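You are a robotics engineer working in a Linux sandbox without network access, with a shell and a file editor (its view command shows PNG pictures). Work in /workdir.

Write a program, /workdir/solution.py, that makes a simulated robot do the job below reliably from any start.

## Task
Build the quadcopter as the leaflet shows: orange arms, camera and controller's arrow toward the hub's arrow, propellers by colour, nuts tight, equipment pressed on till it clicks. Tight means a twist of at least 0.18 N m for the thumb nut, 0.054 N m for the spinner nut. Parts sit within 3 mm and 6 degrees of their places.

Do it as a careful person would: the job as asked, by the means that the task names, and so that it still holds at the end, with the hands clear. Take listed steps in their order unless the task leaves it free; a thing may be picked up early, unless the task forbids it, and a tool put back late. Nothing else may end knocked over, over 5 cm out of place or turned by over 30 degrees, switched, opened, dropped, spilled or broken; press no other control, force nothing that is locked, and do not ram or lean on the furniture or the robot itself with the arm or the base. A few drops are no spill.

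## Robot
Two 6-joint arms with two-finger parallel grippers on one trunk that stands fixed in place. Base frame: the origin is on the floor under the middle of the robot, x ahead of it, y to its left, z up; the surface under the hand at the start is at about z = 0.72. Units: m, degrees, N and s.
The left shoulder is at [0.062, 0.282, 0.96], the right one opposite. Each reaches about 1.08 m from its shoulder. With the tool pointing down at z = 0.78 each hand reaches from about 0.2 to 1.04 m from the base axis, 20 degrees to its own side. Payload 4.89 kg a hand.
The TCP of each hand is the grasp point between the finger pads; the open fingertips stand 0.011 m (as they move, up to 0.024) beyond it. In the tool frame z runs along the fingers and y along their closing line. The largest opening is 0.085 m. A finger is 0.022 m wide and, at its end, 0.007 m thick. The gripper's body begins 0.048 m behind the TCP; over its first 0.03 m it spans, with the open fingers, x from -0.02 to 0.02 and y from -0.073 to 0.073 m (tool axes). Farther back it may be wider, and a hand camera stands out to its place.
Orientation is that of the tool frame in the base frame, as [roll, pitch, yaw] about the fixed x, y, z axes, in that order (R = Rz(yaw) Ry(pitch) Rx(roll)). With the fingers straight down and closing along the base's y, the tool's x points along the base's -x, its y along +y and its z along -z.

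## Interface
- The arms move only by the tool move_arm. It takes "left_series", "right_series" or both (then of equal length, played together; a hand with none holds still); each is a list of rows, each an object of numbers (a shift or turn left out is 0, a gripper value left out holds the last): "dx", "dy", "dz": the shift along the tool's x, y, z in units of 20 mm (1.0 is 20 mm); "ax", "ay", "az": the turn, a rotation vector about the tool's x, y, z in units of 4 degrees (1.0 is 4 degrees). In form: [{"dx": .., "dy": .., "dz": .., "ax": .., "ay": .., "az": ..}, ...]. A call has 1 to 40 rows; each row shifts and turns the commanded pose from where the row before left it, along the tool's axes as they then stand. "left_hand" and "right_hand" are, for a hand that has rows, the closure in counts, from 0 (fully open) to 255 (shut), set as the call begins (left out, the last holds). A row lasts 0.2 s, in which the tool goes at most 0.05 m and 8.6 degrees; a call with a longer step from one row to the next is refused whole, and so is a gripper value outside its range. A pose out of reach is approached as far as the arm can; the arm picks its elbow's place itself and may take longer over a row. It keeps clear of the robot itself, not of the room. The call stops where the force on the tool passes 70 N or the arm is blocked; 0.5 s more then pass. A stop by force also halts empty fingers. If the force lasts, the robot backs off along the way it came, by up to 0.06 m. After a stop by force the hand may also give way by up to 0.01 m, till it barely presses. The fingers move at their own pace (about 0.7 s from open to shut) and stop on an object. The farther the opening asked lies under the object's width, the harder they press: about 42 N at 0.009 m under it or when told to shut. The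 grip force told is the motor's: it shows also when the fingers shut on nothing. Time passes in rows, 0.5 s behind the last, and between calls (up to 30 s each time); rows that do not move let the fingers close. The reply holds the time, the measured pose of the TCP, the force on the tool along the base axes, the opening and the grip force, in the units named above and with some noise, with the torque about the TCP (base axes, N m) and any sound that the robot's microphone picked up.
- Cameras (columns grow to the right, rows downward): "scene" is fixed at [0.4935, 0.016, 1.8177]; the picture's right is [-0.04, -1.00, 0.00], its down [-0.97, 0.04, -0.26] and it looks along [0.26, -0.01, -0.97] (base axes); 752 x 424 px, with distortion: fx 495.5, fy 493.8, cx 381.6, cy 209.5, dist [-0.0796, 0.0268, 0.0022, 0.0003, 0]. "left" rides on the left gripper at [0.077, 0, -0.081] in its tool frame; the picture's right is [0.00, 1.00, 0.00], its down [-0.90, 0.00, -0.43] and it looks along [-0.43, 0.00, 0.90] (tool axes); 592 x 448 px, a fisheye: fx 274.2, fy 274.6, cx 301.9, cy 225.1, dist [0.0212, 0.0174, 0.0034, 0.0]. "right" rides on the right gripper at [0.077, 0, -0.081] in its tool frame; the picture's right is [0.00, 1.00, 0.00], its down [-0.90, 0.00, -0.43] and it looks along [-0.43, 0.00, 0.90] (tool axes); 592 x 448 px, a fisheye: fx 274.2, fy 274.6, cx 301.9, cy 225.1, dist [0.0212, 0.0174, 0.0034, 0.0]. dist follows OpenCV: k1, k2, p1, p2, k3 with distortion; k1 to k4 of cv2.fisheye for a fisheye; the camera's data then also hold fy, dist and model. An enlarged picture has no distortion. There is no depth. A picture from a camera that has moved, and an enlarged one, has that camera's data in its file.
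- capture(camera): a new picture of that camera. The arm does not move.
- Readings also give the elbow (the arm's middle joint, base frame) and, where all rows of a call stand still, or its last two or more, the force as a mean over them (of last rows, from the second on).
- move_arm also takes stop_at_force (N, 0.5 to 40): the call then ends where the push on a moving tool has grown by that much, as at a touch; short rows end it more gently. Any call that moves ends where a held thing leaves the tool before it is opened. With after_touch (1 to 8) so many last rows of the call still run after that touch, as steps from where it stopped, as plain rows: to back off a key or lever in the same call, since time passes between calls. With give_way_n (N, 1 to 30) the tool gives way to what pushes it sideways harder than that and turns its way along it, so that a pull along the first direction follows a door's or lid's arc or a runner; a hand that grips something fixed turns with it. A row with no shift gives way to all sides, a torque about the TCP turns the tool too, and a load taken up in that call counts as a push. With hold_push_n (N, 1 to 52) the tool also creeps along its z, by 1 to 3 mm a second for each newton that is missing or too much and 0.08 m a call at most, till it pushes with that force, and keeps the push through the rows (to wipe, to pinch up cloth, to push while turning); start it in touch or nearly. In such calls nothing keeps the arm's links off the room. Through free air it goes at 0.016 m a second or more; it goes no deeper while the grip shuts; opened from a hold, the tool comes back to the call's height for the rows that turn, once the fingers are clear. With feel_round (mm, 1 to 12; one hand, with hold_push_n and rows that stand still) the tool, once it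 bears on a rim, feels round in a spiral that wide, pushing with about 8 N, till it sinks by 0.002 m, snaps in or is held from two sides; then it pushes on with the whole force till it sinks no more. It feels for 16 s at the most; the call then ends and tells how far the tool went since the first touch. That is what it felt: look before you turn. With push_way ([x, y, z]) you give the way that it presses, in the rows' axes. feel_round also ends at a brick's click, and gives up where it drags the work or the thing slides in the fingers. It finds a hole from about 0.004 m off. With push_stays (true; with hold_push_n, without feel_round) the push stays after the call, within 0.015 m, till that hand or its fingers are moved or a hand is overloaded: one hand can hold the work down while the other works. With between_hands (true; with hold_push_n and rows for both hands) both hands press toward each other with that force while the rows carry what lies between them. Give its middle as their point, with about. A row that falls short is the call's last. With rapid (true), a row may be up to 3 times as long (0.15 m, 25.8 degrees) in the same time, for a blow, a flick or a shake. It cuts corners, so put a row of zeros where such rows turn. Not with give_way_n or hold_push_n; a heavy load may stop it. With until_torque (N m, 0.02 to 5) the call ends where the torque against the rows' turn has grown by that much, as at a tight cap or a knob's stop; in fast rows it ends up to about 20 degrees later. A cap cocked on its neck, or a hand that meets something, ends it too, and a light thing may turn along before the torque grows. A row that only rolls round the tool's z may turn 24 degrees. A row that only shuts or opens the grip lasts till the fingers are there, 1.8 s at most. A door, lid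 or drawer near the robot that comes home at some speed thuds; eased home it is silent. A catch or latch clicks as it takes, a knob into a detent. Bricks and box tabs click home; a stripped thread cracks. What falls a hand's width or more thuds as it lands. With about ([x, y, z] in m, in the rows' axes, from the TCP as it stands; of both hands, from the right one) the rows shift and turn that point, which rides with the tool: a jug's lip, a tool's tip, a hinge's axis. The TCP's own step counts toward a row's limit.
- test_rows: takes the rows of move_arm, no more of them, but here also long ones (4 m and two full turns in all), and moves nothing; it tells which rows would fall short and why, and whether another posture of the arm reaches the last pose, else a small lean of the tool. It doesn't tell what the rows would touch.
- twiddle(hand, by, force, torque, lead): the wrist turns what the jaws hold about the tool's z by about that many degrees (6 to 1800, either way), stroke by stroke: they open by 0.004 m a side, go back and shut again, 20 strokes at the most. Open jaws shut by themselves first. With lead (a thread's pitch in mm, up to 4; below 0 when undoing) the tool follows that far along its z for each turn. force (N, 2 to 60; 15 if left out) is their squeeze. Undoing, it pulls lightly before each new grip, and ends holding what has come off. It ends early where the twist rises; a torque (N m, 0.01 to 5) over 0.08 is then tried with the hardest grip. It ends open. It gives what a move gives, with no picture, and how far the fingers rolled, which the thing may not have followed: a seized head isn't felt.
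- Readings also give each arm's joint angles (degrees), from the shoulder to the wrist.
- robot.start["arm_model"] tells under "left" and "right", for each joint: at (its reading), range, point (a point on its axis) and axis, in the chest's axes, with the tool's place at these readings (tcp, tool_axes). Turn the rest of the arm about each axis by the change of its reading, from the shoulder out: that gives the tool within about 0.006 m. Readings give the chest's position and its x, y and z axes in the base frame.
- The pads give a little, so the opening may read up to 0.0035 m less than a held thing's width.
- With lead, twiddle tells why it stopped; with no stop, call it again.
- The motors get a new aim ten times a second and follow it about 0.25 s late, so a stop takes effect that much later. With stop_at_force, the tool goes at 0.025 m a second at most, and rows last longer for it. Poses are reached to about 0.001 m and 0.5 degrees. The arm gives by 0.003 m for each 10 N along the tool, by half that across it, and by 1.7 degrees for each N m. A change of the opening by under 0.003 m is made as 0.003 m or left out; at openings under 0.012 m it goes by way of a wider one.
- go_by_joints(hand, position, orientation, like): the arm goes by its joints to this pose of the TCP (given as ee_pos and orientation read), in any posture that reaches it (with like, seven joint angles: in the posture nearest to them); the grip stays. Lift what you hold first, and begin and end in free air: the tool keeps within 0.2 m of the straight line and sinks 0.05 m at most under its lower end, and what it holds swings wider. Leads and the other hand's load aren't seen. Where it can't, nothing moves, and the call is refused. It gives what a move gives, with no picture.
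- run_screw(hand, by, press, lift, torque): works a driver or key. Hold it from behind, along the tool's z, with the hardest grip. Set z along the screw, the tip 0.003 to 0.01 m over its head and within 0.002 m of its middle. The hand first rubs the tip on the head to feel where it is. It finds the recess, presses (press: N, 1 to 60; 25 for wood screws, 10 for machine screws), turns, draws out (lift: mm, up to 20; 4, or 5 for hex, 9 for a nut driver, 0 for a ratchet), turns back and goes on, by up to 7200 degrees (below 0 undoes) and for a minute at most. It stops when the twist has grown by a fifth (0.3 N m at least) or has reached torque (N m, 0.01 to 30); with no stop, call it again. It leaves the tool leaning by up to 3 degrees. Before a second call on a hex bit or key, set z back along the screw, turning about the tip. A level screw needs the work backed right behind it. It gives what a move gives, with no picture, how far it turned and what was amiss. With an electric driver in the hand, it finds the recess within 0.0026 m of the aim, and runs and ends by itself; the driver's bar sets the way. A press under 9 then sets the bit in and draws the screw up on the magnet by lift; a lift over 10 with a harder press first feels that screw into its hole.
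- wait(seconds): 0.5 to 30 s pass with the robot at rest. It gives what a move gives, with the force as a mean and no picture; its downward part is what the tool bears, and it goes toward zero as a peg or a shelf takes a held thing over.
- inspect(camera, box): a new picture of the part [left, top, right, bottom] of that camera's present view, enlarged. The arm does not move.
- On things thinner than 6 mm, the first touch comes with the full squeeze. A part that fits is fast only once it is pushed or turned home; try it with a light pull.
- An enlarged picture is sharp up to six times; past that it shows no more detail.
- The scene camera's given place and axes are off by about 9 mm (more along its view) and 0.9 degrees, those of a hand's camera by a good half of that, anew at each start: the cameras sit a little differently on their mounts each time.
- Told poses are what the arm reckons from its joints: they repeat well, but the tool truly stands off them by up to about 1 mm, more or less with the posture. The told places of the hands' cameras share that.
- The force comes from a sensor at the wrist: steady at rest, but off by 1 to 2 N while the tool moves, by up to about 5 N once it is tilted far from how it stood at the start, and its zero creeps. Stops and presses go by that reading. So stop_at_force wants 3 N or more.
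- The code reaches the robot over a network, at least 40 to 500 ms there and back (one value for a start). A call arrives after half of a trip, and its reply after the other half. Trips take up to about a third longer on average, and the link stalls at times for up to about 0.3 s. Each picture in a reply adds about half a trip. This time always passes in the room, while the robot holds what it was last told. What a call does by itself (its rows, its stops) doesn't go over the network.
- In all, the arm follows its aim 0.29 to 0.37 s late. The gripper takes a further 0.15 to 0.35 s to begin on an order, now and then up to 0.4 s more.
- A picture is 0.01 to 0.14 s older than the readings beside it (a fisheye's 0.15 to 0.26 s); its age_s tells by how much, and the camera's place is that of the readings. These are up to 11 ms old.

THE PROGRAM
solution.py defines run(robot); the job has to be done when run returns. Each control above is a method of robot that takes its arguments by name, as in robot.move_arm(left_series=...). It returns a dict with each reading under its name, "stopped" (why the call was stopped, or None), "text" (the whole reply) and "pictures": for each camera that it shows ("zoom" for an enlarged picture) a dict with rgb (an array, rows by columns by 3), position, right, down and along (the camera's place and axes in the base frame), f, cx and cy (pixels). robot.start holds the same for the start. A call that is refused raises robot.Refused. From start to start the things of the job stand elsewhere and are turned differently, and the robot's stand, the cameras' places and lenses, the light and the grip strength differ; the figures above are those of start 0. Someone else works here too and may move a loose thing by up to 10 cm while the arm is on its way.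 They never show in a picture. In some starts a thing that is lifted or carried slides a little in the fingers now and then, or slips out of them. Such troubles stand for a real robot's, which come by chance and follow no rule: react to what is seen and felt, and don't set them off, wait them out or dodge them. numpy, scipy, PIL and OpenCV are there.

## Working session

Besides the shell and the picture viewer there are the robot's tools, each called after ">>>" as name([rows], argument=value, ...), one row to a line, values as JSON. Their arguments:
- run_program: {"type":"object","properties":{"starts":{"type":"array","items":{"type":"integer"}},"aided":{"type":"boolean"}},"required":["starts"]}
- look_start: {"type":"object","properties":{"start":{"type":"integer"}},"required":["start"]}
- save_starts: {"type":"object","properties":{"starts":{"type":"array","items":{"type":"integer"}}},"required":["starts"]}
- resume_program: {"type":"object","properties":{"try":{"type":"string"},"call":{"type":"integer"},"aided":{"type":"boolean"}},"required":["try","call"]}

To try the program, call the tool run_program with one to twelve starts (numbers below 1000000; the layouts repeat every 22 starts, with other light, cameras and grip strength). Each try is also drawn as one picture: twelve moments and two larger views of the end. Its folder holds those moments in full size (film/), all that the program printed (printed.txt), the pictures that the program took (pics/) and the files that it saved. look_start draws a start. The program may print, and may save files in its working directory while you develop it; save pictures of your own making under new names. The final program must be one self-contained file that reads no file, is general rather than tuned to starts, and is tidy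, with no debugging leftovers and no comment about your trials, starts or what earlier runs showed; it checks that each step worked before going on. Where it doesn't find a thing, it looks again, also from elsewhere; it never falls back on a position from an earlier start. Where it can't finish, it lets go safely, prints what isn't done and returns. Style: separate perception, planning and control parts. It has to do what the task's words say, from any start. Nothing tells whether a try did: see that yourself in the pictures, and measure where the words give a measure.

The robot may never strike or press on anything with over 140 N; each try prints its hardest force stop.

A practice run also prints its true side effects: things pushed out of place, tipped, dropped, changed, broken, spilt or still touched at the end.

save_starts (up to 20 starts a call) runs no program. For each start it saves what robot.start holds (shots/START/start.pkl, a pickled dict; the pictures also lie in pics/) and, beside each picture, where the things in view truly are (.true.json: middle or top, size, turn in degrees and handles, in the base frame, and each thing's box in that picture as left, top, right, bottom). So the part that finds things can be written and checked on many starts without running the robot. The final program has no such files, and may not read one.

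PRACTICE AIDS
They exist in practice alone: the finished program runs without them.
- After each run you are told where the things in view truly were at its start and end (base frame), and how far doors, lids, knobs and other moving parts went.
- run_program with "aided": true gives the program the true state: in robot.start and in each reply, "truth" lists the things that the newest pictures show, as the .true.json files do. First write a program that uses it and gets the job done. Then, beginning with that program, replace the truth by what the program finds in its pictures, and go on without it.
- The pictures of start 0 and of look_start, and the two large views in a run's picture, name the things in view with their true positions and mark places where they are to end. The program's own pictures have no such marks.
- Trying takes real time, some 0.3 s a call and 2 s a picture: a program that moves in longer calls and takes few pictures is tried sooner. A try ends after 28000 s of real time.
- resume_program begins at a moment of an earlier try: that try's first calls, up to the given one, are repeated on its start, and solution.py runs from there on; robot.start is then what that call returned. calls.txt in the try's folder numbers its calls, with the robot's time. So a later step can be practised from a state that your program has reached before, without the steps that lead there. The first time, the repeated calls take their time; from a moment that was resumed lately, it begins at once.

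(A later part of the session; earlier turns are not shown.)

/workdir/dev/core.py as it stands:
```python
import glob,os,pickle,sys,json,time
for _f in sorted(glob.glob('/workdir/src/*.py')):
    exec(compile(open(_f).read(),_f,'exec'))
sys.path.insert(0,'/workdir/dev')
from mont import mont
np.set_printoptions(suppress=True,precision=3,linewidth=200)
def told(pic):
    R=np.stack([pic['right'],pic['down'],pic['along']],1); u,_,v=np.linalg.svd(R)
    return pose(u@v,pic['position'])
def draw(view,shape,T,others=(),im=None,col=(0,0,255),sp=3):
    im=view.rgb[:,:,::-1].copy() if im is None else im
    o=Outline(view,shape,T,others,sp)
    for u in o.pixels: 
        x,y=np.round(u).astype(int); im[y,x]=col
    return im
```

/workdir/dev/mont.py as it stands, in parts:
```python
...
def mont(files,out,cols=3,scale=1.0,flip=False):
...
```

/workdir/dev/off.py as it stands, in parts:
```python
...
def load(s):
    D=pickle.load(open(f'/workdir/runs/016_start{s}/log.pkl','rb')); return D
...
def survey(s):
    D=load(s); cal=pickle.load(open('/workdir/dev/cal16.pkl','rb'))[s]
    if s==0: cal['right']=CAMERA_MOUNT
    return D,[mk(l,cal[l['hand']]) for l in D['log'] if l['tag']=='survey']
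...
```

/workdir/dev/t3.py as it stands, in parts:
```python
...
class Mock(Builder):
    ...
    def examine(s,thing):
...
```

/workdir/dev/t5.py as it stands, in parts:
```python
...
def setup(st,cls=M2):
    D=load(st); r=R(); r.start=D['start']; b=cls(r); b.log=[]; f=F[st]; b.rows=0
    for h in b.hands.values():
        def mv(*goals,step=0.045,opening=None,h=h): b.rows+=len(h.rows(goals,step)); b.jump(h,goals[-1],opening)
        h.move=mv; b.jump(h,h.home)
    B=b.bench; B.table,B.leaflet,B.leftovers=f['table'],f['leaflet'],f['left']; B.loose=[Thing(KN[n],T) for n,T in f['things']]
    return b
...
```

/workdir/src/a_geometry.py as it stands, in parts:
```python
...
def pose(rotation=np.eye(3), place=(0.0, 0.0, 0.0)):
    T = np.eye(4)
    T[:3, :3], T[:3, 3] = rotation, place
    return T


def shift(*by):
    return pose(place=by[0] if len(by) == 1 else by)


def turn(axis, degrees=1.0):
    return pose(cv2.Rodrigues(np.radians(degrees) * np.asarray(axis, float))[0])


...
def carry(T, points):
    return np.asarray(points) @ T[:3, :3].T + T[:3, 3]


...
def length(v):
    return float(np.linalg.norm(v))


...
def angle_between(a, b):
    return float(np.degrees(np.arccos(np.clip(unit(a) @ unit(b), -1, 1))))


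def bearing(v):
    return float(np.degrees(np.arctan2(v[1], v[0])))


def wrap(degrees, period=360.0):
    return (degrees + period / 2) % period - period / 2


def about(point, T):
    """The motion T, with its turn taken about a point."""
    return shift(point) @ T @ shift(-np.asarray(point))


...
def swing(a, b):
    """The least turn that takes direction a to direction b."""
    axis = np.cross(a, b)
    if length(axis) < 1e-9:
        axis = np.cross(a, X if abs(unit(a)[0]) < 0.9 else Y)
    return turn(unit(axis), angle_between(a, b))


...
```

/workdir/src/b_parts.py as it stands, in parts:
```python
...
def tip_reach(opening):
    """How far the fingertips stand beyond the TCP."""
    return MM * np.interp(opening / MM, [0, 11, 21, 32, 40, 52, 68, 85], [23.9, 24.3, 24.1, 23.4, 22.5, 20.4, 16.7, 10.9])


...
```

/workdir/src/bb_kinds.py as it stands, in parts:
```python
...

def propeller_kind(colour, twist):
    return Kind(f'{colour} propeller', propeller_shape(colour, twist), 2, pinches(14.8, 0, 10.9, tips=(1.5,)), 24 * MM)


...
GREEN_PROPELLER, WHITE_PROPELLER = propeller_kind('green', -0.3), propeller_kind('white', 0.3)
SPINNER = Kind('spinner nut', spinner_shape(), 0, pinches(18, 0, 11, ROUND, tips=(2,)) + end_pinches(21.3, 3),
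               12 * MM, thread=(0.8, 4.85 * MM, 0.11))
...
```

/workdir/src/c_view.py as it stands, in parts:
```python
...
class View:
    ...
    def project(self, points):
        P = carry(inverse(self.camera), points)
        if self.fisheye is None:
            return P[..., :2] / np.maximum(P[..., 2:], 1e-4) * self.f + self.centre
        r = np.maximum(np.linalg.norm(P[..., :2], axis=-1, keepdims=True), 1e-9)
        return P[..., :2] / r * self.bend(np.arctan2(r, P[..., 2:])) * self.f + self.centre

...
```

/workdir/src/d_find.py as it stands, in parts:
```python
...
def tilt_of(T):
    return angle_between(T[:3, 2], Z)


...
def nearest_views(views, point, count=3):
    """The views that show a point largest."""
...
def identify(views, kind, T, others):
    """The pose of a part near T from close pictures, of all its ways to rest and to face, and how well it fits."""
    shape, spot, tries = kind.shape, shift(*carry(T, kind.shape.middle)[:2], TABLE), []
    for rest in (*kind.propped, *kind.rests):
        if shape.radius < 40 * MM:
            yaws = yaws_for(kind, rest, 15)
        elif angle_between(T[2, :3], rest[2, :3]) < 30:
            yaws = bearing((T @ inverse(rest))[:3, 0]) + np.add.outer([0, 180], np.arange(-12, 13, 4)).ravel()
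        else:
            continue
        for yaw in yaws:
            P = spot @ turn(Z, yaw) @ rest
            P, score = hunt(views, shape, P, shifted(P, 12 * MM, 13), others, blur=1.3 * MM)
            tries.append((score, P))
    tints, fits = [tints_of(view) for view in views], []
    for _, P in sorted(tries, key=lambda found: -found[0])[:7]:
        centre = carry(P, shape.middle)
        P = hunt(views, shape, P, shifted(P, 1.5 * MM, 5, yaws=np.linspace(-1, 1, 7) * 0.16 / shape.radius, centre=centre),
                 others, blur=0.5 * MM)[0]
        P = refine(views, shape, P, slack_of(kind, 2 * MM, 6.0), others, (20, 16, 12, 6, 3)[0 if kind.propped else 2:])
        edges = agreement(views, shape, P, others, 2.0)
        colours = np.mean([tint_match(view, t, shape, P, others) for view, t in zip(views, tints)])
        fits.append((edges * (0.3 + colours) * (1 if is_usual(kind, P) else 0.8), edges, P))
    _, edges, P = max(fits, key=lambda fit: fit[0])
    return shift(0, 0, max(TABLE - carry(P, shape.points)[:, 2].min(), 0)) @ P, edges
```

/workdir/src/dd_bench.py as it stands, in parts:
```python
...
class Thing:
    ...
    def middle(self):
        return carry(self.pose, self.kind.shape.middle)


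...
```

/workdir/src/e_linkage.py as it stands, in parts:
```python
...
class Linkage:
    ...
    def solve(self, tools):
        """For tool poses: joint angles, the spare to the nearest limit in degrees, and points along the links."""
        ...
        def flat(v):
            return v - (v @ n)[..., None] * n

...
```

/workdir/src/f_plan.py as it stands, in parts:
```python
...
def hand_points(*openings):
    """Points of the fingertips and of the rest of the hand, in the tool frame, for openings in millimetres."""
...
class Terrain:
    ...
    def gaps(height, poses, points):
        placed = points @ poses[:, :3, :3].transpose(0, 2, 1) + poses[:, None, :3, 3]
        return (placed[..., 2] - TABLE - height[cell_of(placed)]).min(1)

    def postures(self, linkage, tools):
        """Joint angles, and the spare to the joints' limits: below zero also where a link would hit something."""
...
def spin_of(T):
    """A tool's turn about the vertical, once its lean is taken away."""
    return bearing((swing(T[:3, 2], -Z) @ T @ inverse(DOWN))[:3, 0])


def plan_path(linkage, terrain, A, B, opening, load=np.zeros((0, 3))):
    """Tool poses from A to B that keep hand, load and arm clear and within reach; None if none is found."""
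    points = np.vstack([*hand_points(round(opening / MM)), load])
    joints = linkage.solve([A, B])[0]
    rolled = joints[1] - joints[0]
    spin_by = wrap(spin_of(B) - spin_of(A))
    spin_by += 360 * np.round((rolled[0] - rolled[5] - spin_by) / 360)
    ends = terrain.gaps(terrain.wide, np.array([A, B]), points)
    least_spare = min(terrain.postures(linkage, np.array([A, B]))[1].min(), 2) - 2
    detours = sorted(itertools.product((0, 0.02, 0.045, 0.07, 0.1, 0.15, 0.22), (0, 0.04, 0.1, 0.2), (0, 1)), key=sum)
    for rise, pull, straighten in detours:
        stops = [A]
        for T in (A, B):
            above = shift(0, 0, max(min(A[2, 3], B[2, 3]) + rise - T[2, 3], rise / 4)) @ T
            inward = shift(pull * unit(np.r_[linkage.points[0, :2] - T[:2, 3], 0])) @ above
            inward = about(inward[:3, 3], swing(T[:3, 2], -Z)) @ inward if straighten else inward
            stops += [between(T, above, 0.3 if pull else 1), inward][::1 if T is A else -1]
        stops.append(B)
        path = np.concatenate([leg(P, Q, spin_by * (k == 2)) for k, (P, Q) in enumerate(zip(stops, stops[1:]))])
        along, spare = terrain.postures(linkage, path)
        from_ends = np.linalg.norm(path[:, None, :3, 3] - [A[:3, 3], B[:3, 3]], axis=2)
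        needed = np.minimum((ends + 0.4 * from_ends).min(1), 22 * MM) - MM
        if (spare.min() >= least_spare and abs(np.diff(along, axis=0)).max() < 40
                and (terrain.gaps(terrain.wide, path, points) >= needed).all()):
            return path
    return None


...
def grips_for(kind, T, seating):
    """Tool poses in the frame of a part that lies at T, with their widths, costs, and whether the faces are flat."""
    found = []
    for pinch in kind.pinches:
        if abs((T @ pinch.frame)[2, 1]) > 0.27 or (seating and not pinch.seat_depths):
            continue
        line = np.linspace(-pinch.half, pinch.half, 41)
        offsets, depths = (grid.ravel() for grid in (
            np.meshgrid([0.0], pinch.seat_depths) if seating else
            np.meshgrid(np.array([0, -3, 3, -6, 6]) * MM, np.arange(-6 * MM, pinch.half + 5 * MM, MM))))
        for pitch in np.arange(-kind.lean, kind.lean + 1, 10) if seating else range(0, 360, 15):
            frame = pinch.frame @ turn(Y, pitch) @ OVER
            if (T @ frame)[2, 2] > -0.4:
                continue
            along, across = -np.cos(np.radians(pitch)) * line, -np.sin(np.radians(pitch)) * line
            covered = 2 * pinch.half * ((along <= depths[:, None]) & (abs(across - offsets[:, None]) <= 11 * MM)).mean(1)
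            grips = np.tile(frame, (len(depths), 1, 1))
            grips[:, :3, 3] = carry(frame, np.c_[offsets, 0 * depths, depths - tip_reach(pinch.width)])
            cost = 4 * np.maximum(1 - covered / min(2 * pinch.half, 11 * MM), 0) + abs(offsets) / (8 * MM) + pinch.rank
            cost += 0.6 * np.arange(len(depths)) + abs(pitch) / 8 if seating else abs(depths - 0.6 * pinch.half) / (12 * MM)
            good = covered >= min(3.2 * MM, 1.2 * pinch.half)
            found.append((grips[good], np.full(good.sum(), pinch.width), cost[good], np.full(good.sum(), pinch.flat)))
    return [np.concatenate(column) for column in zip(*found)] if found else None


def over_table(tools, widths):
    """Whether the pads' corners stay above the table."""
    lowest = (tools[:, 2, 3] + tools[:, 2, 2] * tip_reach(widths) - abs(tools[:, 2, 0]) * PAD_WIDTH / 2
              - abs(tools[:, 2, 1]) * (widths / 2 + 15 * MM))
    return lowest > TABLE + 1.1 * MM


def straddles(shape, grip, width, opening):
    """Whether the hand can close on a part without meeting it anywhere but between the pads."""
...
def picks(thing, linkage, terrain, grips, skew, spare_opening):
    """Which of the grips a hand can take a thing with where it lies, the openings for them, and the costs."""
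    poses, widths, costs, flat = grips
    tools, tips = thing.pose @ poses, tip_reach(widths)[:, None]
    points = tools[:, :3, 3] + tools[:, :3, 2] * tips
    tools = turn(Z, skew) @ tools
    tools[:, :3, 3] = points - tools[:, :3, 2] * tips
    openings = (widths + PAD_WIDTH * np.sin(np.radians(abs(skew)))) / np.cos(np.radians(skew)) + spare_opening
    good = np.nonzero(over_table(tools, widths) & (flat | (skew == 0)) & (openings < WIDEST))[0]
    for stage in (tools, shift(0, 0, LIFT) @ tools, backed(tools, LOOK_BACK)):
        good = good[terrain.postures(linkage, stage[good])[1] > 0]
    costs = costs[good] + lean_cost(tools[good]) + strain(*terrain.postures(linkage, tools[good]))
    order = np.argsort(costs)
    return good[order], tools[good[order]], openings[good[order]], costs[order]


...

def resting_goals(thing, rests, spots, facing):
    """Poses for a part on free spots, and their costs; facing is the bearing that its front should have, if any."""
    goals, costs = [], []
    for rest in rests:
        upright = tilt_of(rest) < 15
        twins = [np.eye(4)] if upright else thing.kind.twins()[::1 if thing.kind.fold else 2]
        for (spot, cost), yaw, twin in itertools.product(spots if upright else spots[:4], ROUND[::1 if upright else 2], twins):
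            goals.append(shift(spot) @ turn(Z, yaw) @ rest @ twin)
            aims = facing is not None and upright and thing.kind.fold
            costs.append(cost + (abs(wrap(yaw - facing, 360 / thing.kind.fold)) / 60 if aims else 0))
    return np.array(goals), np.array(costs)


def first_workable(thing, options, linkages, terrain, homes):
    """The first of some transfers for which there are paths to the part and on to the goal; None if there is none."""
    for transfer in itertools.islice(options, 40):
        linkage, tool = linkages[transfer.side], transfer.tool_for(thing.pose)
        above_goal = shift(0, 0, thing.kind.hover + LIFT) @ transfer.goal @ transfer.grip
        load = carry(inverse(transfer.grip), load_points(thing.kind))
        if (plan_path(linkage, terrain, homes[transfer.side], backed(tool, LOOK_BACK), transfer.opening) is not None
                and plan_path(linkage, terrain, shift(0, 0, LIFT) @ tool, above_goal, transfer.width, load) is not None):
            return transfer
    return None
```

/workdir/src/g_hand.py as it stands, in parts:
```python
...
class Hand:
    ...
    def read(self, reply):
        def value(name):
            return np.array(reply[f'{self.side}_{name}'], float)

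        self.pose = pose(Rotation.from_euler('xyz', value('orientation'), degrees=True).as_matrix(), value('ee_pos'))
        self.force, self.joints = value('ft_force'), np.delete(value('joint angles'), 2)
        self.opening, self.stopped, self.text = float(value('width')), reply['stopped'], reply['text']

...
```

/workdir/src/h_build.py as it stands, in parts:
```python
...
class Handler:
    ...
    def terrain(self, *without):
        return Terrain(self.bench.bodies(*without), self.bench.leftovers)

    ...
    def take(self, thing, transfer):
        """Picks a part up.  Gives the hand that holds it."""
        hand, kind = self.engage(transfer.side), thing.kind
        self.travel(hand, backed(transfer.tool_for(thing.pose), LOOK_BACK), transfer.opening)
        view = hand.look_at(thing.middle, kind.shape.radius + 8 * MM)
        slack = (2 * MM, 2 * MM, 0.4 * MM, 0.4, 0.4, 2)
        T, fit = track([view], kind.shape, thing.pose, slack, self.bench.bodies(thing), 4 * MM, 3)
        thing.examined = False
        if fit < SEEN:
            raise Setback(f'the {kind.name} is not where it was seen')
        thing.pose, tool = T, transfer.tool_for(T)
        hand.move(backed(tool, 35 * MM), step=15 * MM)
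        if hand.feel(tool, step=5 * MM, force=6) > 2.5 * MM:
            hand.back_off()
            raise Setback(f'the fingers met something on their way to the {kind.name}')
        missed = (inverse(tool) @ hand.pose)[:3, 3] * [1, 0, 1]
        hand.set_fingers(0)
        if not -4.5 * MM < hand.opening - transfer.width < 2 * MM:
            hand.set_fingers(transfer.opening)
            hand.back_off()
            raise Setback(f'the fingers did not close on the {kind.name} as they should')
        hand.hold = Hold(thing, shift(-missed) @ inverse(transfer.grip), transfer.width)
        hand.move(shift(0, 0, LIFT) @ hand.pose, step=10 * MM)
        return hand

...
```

```bash
cd /workdir; python3 - <<'E'
p='src/f_plan.py'; s=open(p).read()
s=s.replace('''            found.append((grips[good], np.full(good.sum(), pinch.width), cost[good], np.full(good.sum(), pinch.flat)))''','''            steers = pinch.flat or abs((T @ pinch.frame)[2, 2]) < 0.5
            found.append((grips[good], np.full(good.sum(), pinch.width), cost[good], np.full(good.sum(), steers)))''')
s=s.replace("with their widths, costs, and whether the faces are flat.","with their widths, costs, and whether they turn it square.")
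s=s.replace("poses, widths, costs, flat = grips","poses, widths, costs, steers = grips").replace("(flat | (skew == 0))","(steers | (skew == 0))")
a=s.index("def resting_goals"); b=s.index("def first_workable")
s=s[:a]+'''def resting_goals(thing, rests, spots, facing):
    """New poses for a part on free spots, and their costs.

    Upright, its front should have the bearing given as facing; else its top should point to a side, where the
    hand can lean to stand it up.
    """
    goals, costs, fold = [], [], thing.kind.fold
    for rest in rests:
        upright = tilt_of(rest) < 15
        twins = [np.eye(4)] if upright else thing.kind.twins()[::1 if fold else 2]
        for (spot, cost), yaw, twin in itertools.product(spots if upright else spots[:4], ROUND[::1 if upright else 2], twins):
            goal = shift(spot) @ turn(Z, yaw) @ rest @ twin
            if not upright:
                cost += abs(abs(bearing(goal[:3, 2])) - 65) / 40
            elif fold and facing is not None:
                cost += abs(wrap(yaw - facing, 360 / fold)) / 60
            alike = angle_between(goal[:3, 2], thing.pose[:3, 2]) < 35 and (
                not (upright and fold) or abs(wrap(yaw - bearing(thing.pose[:3, 0]), 360 / fold)) < 35)
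            goals.append(goal)
            costs.append(cost + 20 * (alike and length(spot[:2] - thing.middle[:2]) < 80 * MM))
    return np.array(goals), np.array(costs)


'''+s[b:]
open(p,'w').write(s)
p='src/d_find.py'; s=open(p).read()
s=s.replace("tries.append((score, P))","tries.append((score, P, rest))").replace("for _, P in sorted(tries","for _, P, rest in sorted(tries")
s=s.replace("0.8), edges, P))\n    _, edges, P = max(fits, key=lambda fit: fit[0])\n    return shift(0, 0, max(TABLE - carry(P, shape.points)[:, 2].min(), 0)) @ P, edges\n",
"""0.8), edges, P, rest))
    _, edges, P, rest = max(fits, key=lambda fit: fit[0])
    if not kind.propped:
        P = about(carry(P, shape.middle), swing(P[:3, :3] @ rest[2, :3], Z)) @ P
    sunk = TABLE - carry(P, shape.points)[:, 2].min()
    return shift(0, 0, max(sunk, 0) if kind.propped else sunk) @ P, edges
""")
open(p,'w').write(s)
p='src/h_build.py'; s=open(p).read()
s=s.replace("slack = (2 * MM, 2 * MM, 0.4 * MM, 0.4, 0.4, 2)\n        T, fit","slack = (2 * MM, 2 * MM, 0.05 * MM, 0.05, 0.05, 2)\n        T, fit")
open(p,'w').write(s)
E
cd dev; (timeout 560 python3 t3.py 1 0 5 8 9 10 > /tmp/a.txt 2>&1 &  timeout 560 python3 t3.py 11 12 13 15 18 > /tmp/b.txt 2>&1; wait); cat /tmp/a.txt /tmp/b.txt | sed 's/spinner nut/nut/; s/propeller/prop/; s/0\././g' | awk '/site/{printf "\n%s:",$0; next}{sub(/^ +/,""); printf " %s;",$0}'
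```

```text
1 site [.59 .06] 0 t37 rows 623 : black arm(.60 .04 t11) r l11->(.52 -.21 t11)l11; hub(.88 -.16 t0) r l0->(.59 .06 t0)l0; black arm(.80 .33 t11) l l11->(.62 .28 t11)l11; NOPATH (.59 .25 t134)->(.45 .42 t180); NOPATH (.45 .42 t180)->(.98 .32 t164); FAIL there is no way to take the top deck ['(1.00 .32 t0)'];
0 site [ .58 -.14] -105 t59 rows 3144 : white prop(.67 -.06 t0) r l0->(.56 -.47 t0)l0; battery(.71 -.21 t0) r l0->(.54 .11 t0)l0; hub(.87 .02 t0) l l0->(.58 -.14 t0)l0; NOPATH (.77 .33 t180)->(.76 .33 t180); orange arm(.82 .33 t0) l l0->(.70 .24 t11)l11; orange arm(.70 .24 t11) r l1 seat l10; NOPATH (.77 .39 t180)->(.45 .42 t180); black arm(.82 .39 t1) r l44->(.49 -.38 t11)l40; NOPATH (.45 .42 t180)->(.96 .33 t164); top deck(.98 .33 t0) l l20 seat l20; NOPATH (.96 .02 t134)->(.45 .42 t180); thumb nut(.98 -.03 t0) r l30->(.66 .11 t0)l30; camera(.98 -.29 t0) r l15->(.53 -.34 t0)l15; mast(1.11 -.37 t83) r l45->(.61 .11 t83)l17; mast(.61 .11 t83) l l38->(.62 .09 t0)l45; nut(.90 -.31 t90) r l0->(.61 .06 t90)l0; nut(.61 .06 t90) r l30 skew15->(.52 -.34 t0)l60; nut(.94 -.27 t90) r l0->(.61 .06 t90)l0; nut(.61 .06 t90) r l30 skew15->(.52 -.34 t0)l60; nut(.95 -.33 t90) r l0->(.61 .06 t90)l0; nut(.61 .06 t90) r l30 skew15->(.52 -.34 t0)l60; nut(1.05 -.30 t90) r l45->(.64 -.36 t90)l45; nut(.64 -.36 t90) r l30 skew-15->(.52 -.34 t0)l60;
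5 site [ .61 -.04] -135 t43 rows 739 : hub(.74 .02 t0) r l0->(.61 -.04 t0)l0; NOPATH (.70 .32 t180)->(.45 .42 t180); orange arm(.66 .32 t11) r l34->(.54 -.41 t11)l34; FAIL there is no way to take the top deck ['(.92 .36 t0)'];
8 site [.57 .  ] -135 t63 rows 2335 : hub(.72 .13 t0) r l0->(.57 .00 t0)l0; orange arm(.79 .25 t0) r l20 seat l20; NOPATH (.75 .37 t180)->(.74 .37 t180); orange arm(.80 .37 t0) l l0->(.64 .27 t11)l11; orange arm(.64 .27 t11) r l1 seat l10; black arm(.67 .53 t11) r l50->(.53 .31 t11)l51; NOPATH (.66 .00 t180)->(.97 .38 t164); NOPATH (.95 .43 t134)->(1.02 .37 t160); top deck(.98 .37 t0) l l20 seat l20; NOPATH (.89 .25 t134)->(.92 .21 t180); canopy(.95 -.15 t0) r l30->(.54 -.26 t0)l30; mast(.86 -.10 t83) l l27->(.64 .23 t0)l60; NOPATH (.56 .23 t120)->(.62 .27 t148); NOPATH (.65 .25 t164)->(.45 .42 t180); NOPATH (.44 -.00 t180)->(.45 .42 t180); nut(.87 -.16 t90) r l0->(.71 .14 t90)l0; nut(.71 .14 t90) r l0->(.53 .21 t90)l0; nut(.53 .21 t90) r l0->(.71 .14 t90)l0; nut(.71 .14 t90) r l0->(.53 .21 t90)l0; nut(.53 .21 t90) r l0->(.71 .14 t90)l0; FAIL there is no way to put the nut on ['(.87 -.38 t90)', '(.94 -.05 t90)', '(.71 .14 t90)'];
9 site [ .53 -.2 ] -150 t46 rows 2419 : white prop(.56 -.20 t0) r l0->(.46 .07 t0)l0; hub(.71 -.13 t0) r l0->(.53 -.20 t0)l0; orange arm(.47 .31 t11) r l5->(.77 -.07 t11)l5; black arm(.75 .31 t1) r l14->(.41 -.48 t11)l11; black arm(.41 -.48 t11) r l1 seat l10; NOPATH (.85 .08 t164)->(.84 .06 t180); camera(1.04 -.38 t0) r l30->(.57 .03 t0)l30; battery(.86 -.04 t0) r l0->(.73 -.08 t0)l0; mast(.71 .06 t83) l l23->(.62 .02 t0)l60; nut(.83 -.12 t90) r l0->(.41 -.03 t90)l0; nut(.41 -.03 t90) r l30->(.42 -.02 t0)l60;
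10 site [ .51 -.02] 90 t62 rows 1013 : hub(.76 .07 t0) r l0->(.51 -.02 t0)l0; NOPATH (.71 .37 t180)->(.45 .42 t180); orange arm(.76 .37 t1) r l29->(.52 .20 t11)l29; black arm(.76 .31 t0) l l0->(.54 .27 t11)l11; black arm(.54 .27 t11) r l4->(.64 .33 t11)l4; black arm(.64 .33 t11) r l4->(.54 .27 t11)l4; black arm(.54 .27 t11) r l4->(.64 .33 t11)l4; black arm(.64 .33 t11) r l4->(.54 .27 t11)l4; FAIL there is no way to put the black arm on ['(.54 .27 t11)'];
11 site [.59 .  ] -90 t55 rows 545 : white prop(.64 -.05 t0) l l0->(.52 .27 t0)l0; hub(.77 .05 t0) l l0->(.59 .00 t0)l0; NOPATH (.70 .18 t180)->(.45 .42 t180); black arm(.83 .29 t0) l l0->(.55 .38 t11)l11; black arm(.55 .38 t11) l l11->(.72 .21 t11)l11; black arm(.72 .21 t11) l l11->(.55 .38 t11)l11; black arm(.55 .38 t11) l l11->(.72 .21 t11)l11; black arm(.72 .21 t11) l l11->(.55 .38 t11)l11; FAIL there is no way to put the black arm on ['(.55 .38 t11)', '(.84 .40 t1)'];
12 site [.59 .  ] 90 t46 rows 882 : hub(.87 -.12 t0) r l0->(.59 .00 t0)l0; orange arm(.78 .26 t10) r l10->(.54 -.30 t11)l11; black arm(.53 .34 t10) r l8->(.62 .29 t11)l8; black arm(.62 .29 t11) r l4->(.60 -.24 t11)l4; NOPATH (.45 .42 t180)->(1.03 .27 t134); FAIL there is no way to take the top deck ['(1.07 .21 t0)'];
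13 site [ .55 -.16] -15 t43 rows 2748 : hub(.78 -.07 t0) r l0->(.55 -.16 t0)l0; black arm(.82 .18 t1) r l10 seat l10; orange arm(.81 .24 t1) r l19 seat l20; black arm(.81 .30 t0) l l0->(.63 .06 t11)l11; NOPATH (.61 .10 t180)->(.45 .42 t180); NOPATH (.90 .17 t164)->(.45 .42 t180); top deck(.90 .16 t0) r l40 seat l40; camera(1.03 -.44 t0) r l30->(.49 -.37 t0)l30; battery(1.09 -.47 t0) r l45 tight->(.49 -.38 t0)l45; controller(.94 -.33 t179) r l31->(.50 -.38 t90)l60; controller(.50 -.38 t90) r l45->(.60 .05 t0)l45; mast(.82 -.26 t83) r l23->(.50 -.38 t0)l60; nut(.92 -.21 t90) r l0->(.60 .03 t90)l0; nut(.60 .03 t90) r l30->(.49 -.36 t0)l60; nut(.99 -.31 t90) r l15->(.60 .03 t90)l15; nut(.60 .03 t90) r l30->(.49 -.36 t0)l60; nut(.97 -.39 t90) r l15->(.60 .03 t90)l15; nut(.60 .03 t90) r l30->(.49 -.36 t0)l60;
15 site [.56 .  ] -90 t32 rows 652 : hub(.88 -.16 t0) r l0->(.56 .00 t0)l0; black arm(.85 .13 t1) r l9 seat l10; orange arm(.85 .19 t1) r l19 seat l20; black arm(.66 .33 t11) r l9 seat l20; NOPATH (.45 .42 t180)->(1.00 .22 t148); FAIL there is no way to take the top deck ['(1.04 .24 t0)'];
18 site [ .58 -.16] -150 t18 rows 583 : hub(.82 -.13 t0) r l0->(.58 -.16 t0)l0; orange arm(.86 .18 t1) r l19 seat l20; black arm(.87 .14 t1) r l9 seat l10; NOPATH (.45 .42 t180)->(1.02 .29 t148); FAIL there is no way to take the top deck ['(1.06 .26 t0)'];
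```

```bash
cd /workdir; python3 - <<'E'
p='src/f_plan.py'; s=open(p).read()
s=s.replace('''    rolled = joints[1] - joints[0]
    spin_by = wrap(spin_of(B) - spin_of(A))
    spin_by += 360 * np.round((rolled[0] - rolled[5] - spin_by) / 360)
''','''    spin_by = wrap(spin_of(B) - spin_of(A))
    spin_by += 360 * np.round(((joints[1] - joints[0])[::5] @ np.sign(linkage.axes[::5, 2]) - spin_by) / 360)
''')
open(p,'w').write(s)
E
cat > dev/t3.sh <<'E'
cd /workdir/dev; (timeout 560 python3 t3.py 1 0 5 8 9 10 > /tmp/a.txt 2>&1 &  timeout 560 python3 t3.py 11 12 13 15 18 > /tmp/b.txt 2>&1; wait); cat /tmp/a.txt /tmp/b.txt | sed 's/spinner nut/nut/; s/propeller/prop/; s/0\././g' | awk '/site/{printf "\n%s:",$0; next}{sub(/^ +/,""); printf " %s;",$0}'
E
bash dev/t3.sh
```

```text
1 site [.59 .06] 0 t28 rows 2652 : black arm(.60 .04 t11) r l11->(.52 -.21 t11)l11; hub(.88 -.16 t0) r l0->(.59 .06 t0)l0; thumb nut(.95 -.05 t0) r l15->(.59 -.15 t0)l15; camera(1.02 -.31 t90) r l45->(.59 -.15 t90)l45; camera(.59 -.15 t90) r l45->(.62 .33 t0)l45; canopy(1.04 -.51 t0) r l30->(.57 -.19 t0)l30; mast(.75 -.07 t83) r l23->(.59 -.17 t0)l60; nut(.99 -.38 t90) r l15->(.58 .26 t90)l15; nut(.58 .26 t90) l l30->(.59 .27 t0)l60; nut(.90 -.48 t90) r l30 skew15->(.59 -.15 t0)l60; nut(.94 -.45 t90) r l0->(.58 .26 t90)l0; nut(.58 .26 t90) l l30->(.59 .27 t0)l60;
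0 site [ .58 -.14] -105 t30 rows 3045 : white prop(.67 -.06 t0) r l0->(.56 -.47 t0)l0; battery(.71 -.21 t0) r l0->(.54 .11 t0)l0; hub(.87 .02 t0) l l0->(.58 -.14 t0)l0; orange arm(.82 .33 t0) l l0->(.70 .24 t11)l11; thumb nut(.98 -.03 t0) r l30->(.66 .11 t0)l30; camera(.98 -.29 t0) r l15->(.53 -.34 t0)l15; mast(1.11 -.37 t83) r l45->(.61 .11 t83)l17; mast(.61 .11 t83) l l38->(.62 .09 t0)l45; nut(.90 -.31 t90) r l0->(.61 .06 t90)l0; nut(.61 .06 t90) l l30->(.62 .07 t0)l60; nut(.94 -.27 t90) r l0->(.61 .06 t90)l0; nut(.61 .06 t90) l l30->(.62 .07 t0)l60; nut(.95 -.33 t90) r l0->(.61 .06 t90)l0; nut(.61 .06 t90) l l30->(.62 .07 t0)l60; nut(1.05 -.30 t90) r l45->(.64 -.36 t90)l45; nut(.64 -.36 t90) r l30 skew-15->(.52 -.34 t0)l60;
5 site [ .61 -.04] -135 t22 rows 2252 : hub(.74 .02 t0) l l0->(.61 -.04 t0)l0; camera(1.02 -.30 t0) r l15->(.47 .14 t0)l15; battery(.98 -.37 t0) r l15->(.58 .20 t0)l15; controller(.90 -.01 t0) r l15->(.47 .14 t0)l15; mast(.87 .18 t83) l l7->(.47 .18 t83)l7; mast(.47 .18 t83) l l38->(.61 .20 t0)l45; nut(.89 -.09 t90) l l30->(.47 .12 t0)l60;
8 site [.57 .  ] -135 t25 rows 2652 : hub(.72 .13 t0) r l0->(.57 .00 t0)l0; orange arm(.79 .25 t0) r l20 seat l20; top deck(.98 .37 t0) l l20 seat l20; canopy(.95 -.15 t0) r l30->(.54 -.26 t0)l30; mast(.86 -.10 t83) l l40->(.50 -.23 t0)l45; nut(.87 -.16 t90) r l0->(.71 .14 t90)l0; nut(.71 .14 t90) l l30->(.60 .22 t0)l60; nut(.94 -.05 t90) r l15->(.71 .14 t90)l15; nut(.71 .14 t90) l l30->(.60 .22 t0)l60; nut(.87 -.38 t90) r l0->(.71 .14 t90)l0; nut(.71 .14 t90) l l30->(.60 .22 t0)l60;
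9 site [ .53 -.2 ] -150 t22 rows 2335 : white prop(.56 -.20 t0) r l0->(.46 .07 t0)l0; hub(.71 -.13 t0) l l0->(.53 -.20 t0)l0; black arm(.75 .31 t1) l l1->(.56 .23 t11)l11; camera(1.04 -.38 t0) r l30->(.57 .03 t0)l30; battery(.86 -.04 t0) r l0->(.73 -.08 t0)l0; mast(.71 .06 t83) l l23->(.62 .02 t0)l60; nut(.83 -.12 t90) r l0->(.41 -.03 t90)l0; nut(.41 -.03 t90) l l30->(.42 -.02 t0)l60;
10 site [ .51 -.02] 90 t22 rows 2268 : hub(.76 .07 t0) r l0->(.51 -.02 t0)l0; black arm(.76 .31 t0) l l0->(.54 .27 t11)l11; mast(.96 -.32 t83) r l23->(.51 .21 t0)l60; nut(.86 -.21 t90) r l0->(.50 .18 t90)l0; nut(.50 .18 t90) l l30->(.51 .19 t0)l60; nut(.77 -.34 t90) r l30->(.51 -.23 t0)l60; nut(.86 -.45 t90) r l30 skew-15->(.51 -.23 t0)l60;
11 site [.59 .  ] -90 t26 rows 2618 : white prop(.64 -.05 t0) l l0->(.52 .27 t0)l0; hub(.77 .05 t0) l l0->(.59 .00 t0)l0; black arm(.83 .29 t0) l l0->(.55 .38 t11)l11; orange arm(.68 .46 t12) l l22 seat l10; thumb nut(.94 .08 t0) l l15->(.46 -.18 t0)l15; battery(.98 -.32 t0) r l15->(.70 .22 t0)l15; canopy(.98 -.43 t0) r l15->(.69 .24 t0)l15; mast(.94 -.07 t83) r l38->(.48 -.22 t0)l45; nut(.88 -.10 t90) r l0->(.58 .20 t90)l0; nut(.58 .20 t90) l l30->(.59 .21 t0)l60; nut(.90 -.41 t90) r l0->(.58 .20 t90)l0; nut(.58 .20 t90) l l30->(.59 .21 t0)l60;
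12 site [.59 .  ] 90 t12 rows 662 : hub(.87 -.12 t0) r l0->(.59 .00 t0)l0; orange arm(.78 .26 t10) l l5->(.54 -.30 t11)l4; FAIL there is no way to take the top deck ['(1.07 .21 t0)'];
13 site [ .55 -.16] -15 t27 rows 2778 : hub(.78 -.07 t0) r l0->(.55 -.16 t0)l0; black arm(.81 .30 t0) l l0->(.63 .06 t11)l11; camera(1.03 -.44 t0) r l30->(.49 -.37 t0)l30; battery(1.09 -.47 t0) r l45 tight->(.49 -.38 t0)l45; controller(.94 -.33 t179) r l31->(.50 -.38 t90)l60; controller(.50 -.38 t90) r l45->(.60 .05 t0)l45; mast(.82 -.26 t83) r l23->(.50 -.38 t0)l60; nut(.92 -.21 t90) r l0->(.60 .03 t90)l0; nut(.60 .03 t90) l l30->(.61 .04 t0)l60; nut(.99 -.31 t90) r l15->(.60 .03 t90)l15; nut(.60 .03 t90) l l30->(.61 .04 t0)l60; nut(.97 -.39 t90) r l15->(.60 .03 t90)l15; nut(.60 .03 t90) l l30->(.61 .04 t0)l60;
15 site [.56 .  ] -90 t24 rows 2545 : hub(.88 -.16 t0) r l0->(.56 .00 t0)l0; black arm(.85 .13 t1) r l9 seat l10; top deck(1.04 .24 t0) l l10 seat l10; camera(.95 -.49 t90) r l45 skew-15->(.52 -.26 t0)l45; canopy(1.07 -.53 t0) r l45 skew-30->(.71 .21 t0)l45; mast(.65 -.23 t83) r l23->(.56 -.23 t0)l60; nut(.88 -.31 t90) r l30->(.56 -.21 t0)l60; nut(1.01 -.44 t90) r l15->(.55 .20 t90)l15; nut(.55 .20 t90) l l30->(.56 .21 t0)l60; nut(.90 -.59 t90) r l0->(.55 .20 t90)l0; nut(.55 .20 t90) l l30->(.56 .21 t0)l60;
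18 site [ .58 -.16] -150 t16 rows 1363 : hub(.82 -.13 t0) r l0->(.58 -.16 t0)l0; orange arm(.86 .18 t1) r l19 seat l20; top deck(1.06 .26 t0) l l20 seat l20; camera(.97 -.34 t0) r l15->(.67 .05 t0)l15; battery(.89 -.24 t0) r l0->(.53 -.40 t0)l0; controller(.96 -.23 t0) r l15->(.59 .07 t0)l15; FAIL there is no way to take the canopy ['(1.09 -.57 t0)'];
```

```bash
cd /workdir; python3 - <<'E'
import json,glob,numpy as np
for s in range(20):
    f=glob.glob(f'shots/{s}/pics/*scene.true.json')[0]; T=json.load(open(f)); T=T if isinstance(T,list) else T.get('things',T)
    o=[]
    for t in T:
        x,y,_=t['centre']; d=np.hypot(x-0.062,abs(y)-0.282); rad=np.degrees(np.arctan2(y-np.sign(y)*0.282,x-0.062))
        if d>0.97: o.append('%s(%.2f,%.2f) d%.2f rel%.0f'%(t['name'].split()[-1],x,y,d,(t['yaw']-90-rad+90)%180-90))
    print(s,'; '.join(o))
E
cd dev; cat > t7.py <<'E'
from t5 import *
b=setup(18); th=[t for t in b.bench.loose if t.kind is CANOPY][0]; l=b.linkages['right']; ter=b.terrain(th); g=grips_for(CANOPY,th.pose,False); print(th.pose)
for skew in (0,15,-15,30,-30,38,-38):
    tools=th.pose@g[0]; tips=tip_reach(g[1])[:,None]; p=tools[:,:3,3]+tools[:,:3,2]*tips; tools=turn(Z,skew)@tools; tools[:,:3,3]=p-tools[:,:3,2]*tips
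    tools=tools[over_table(tools,g[1])]; q,sp,links=l.solve(tools); d=np.linalg.norm(links[:,2]-l.points[1],axis=1); k=d.argmin(); print(skew,'dist',d[k],'spare',sp.max(),q[k],'lean',angle_between(tools[k,:3,2],-Z))
print(np.linalg.norm(np.diff(l.points,axis=0),axis=1))
b=setup(12); th=[t for t in b.bench.loose if t.kind is DECK][0]; b.examine(th); l=b.linkages['left']; ter=b.terrain(th); g=grips_for(DECK,th.pose,False); tools=th.pose@g[0]; ok=over_table(tools,g[1]); q,sp,links=l.solve(tools); sp2=ter.postures(l,tools)[1]
print(th.pose,ok.sum(),(ok&(sp>0)).sum(),(ok&(sp2>0)).sum(),b.bench.leaflet[:3,3])
ks,tools,ops,costs=picks(th,l,ter,g,0,SPARE_OPENING)
for k,t,o,c in list(zip(ks,tools,ops,costs))[::max(len(ks)//8,1)]:
    tips,bulk=hand_points(round(o/MM),48); print('   ',carry(g[0][k],tip_reach(g[1][k])*Z)*1000,'lean %.0f'%angle_between(t[:3,2],-Z),'cost %.1f'%c,'tips',ter.gaps(ter.near,t[None],tips)*1000,'bulk',ter.gaps(ter.wide,t[None],bulk)*1000,straddles(th.kind.shape,g[0][k],g[1][k],o))
E
python3 t7.py
```

```text
0 mast(1.12,-0.34) d1.06 rel-85
1 camera(1.04,-0.32) d0.98 rel-44; canopy(1.04,-0.51) d1.01 rel-15
2 canopy(1.04,-0.49) d1.00 rel6
3 
4 
5 
6 mast(1.03,-0.29) d0.97 rel18
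7 
8 
9 camera(1.04,-0.37) d0.98 rel-43
10 
11 
12 deck(1.07,0.21) d1.01 rel1; camera(1.04,-0.37) d0.98 rel-90
13 battery(1.09,-0.47) d1.04 rel-39; camera(1.03,-0.43) d0.98 rel-78
14 battery(1.05,-0.28) d0.98 rel-45; canopy(1.05,-0.38) d0.99 rel33
15 deck(1.05,0.24) d0.98 rel-45; canopy(1.07,-0.53) d1.04 rel74
16 battery(1.04,-0.33) d0.98 rel-3
17 deck(1.04,0.24) d0.98 rel4
18 deck(1.06,0.26) d0.99 rel34; canopy(1.09,-0.57) d1.06 rel78; mast(1.04,-0.45) d0.99 rel-62
19 
[[ 0.494 -0.869  0.     1.087]
 [ 0.869  0.494  0.    -0.574]
 [-0.     0.     1.     0.72 ]
 [ 0.     0.     0.     1.   ]]
0 dist 0.9065915326858137 spare -19.9912799203706 [-26.784  93.102   0.009  95.939  45.086  94.002] lean 44.98332202765369
15 dist 0.9305288496511268 spare -19.9912799203706 [-12.557  88.729   0.009  88.178 105.006  92.131] lean 15.016678274745205
-15 dist 0.865495516460794 spare -19.9912799203706 [-26.244  94.975   0.009 112.468  47.866 115.152] lean 44.9833220276537
30 dist 0.8940279595624966 spare -19.9912799203706 [ -6.154  93.467   0.009  99.964 134.645  80.792] lean 45.01667810025674
-30 dist 0.8328795044281974 spare -0.5112848980318603 [-24.872  88.39   17.015 135.068  54.489 134.438] lean 44.9833220276537
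38 dist 0.872182794152005 spare -19.9912799203706 [ -4.142  98.489   0.009 119.085 147.733  66.035] lean 60.016678073238495
-38 dist 0.8185337278003507 spare 8.17838647038964 [-23.8    84.7    26.046 145.426  59.332 143.604] lean 44.98332202765369
[0.138 0.445 0.392 0.127 0.141]
[[-0.999 -0.048  0.     1.067]
 [ 0.048 -0.999  0.     0.214]
 [ 0.     0.     1.     0.732]
 [ 0.     0.     0.     1.   ]] 2104 228 134 [ 1.04  -0.104  0.72 ]
    [63.     0.     0.318] lean 30 cost 0.8 tips [-4.265] bulk [28.494] True
    [69.278 -0.    -1.435] lean 15 cost 1.3 tips [-4.282] bulk [34.038] True
    [62.188  0.    -4.711] lean 15 cost 1.5 tips [-7.084] bulk [30.761] True
    [80.121 -0.    -1.624] lean 15 cost 1.7 tips [-4.471] bulk [33.848] True
    [63.741  0.     1.084] lean 15 cost 1.9 tips [-1.288] bulk [36.557] True
    [75.     0.    -3.146] lean 30 cost 2.1 tips [-8.646] bulk [25.03] True
    [78.598 -0.    -2.914] lean 30 cost 2.3 tips [-8.414] bulk [25.262] True
    [80.639 -0.     0.308] lean 15 cost 2.6 tips [-2.539] bulk [35.78] True
    [74.902  0.     2.684] lean 30 cost 3.0 tips [-2.816] bulk [30.86] True
```

```bash
cd /workdir/dev; cat > t8.py <<'E'
from off import *
ims=[]
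for s in (12,8,1,9,18,11):
    D,vs=survey(s); t=[t for t in D['truth'] if 'deck' in t['name']][0]; c=np.array(t['centre'])-[0.04,0.03,0]; v=nearest_views(vs,c,1)[0]; u=v.project(c).astype(int)
    im=cv2.copyMakeBorder(v.rgb[:,:,::-1],100,100,100,100,0)[u[1]+100-85:u[1]+185,u[0]+100-85:u[0]+185]; ims.append(cv2.resize(im,None,fx=3,fy=3,interpolation=cv2.INTER_CUBIC))
mont(ims,'/workdir/v/m.png',3)
E
python3 t8.py
```

```text
(no output)
```

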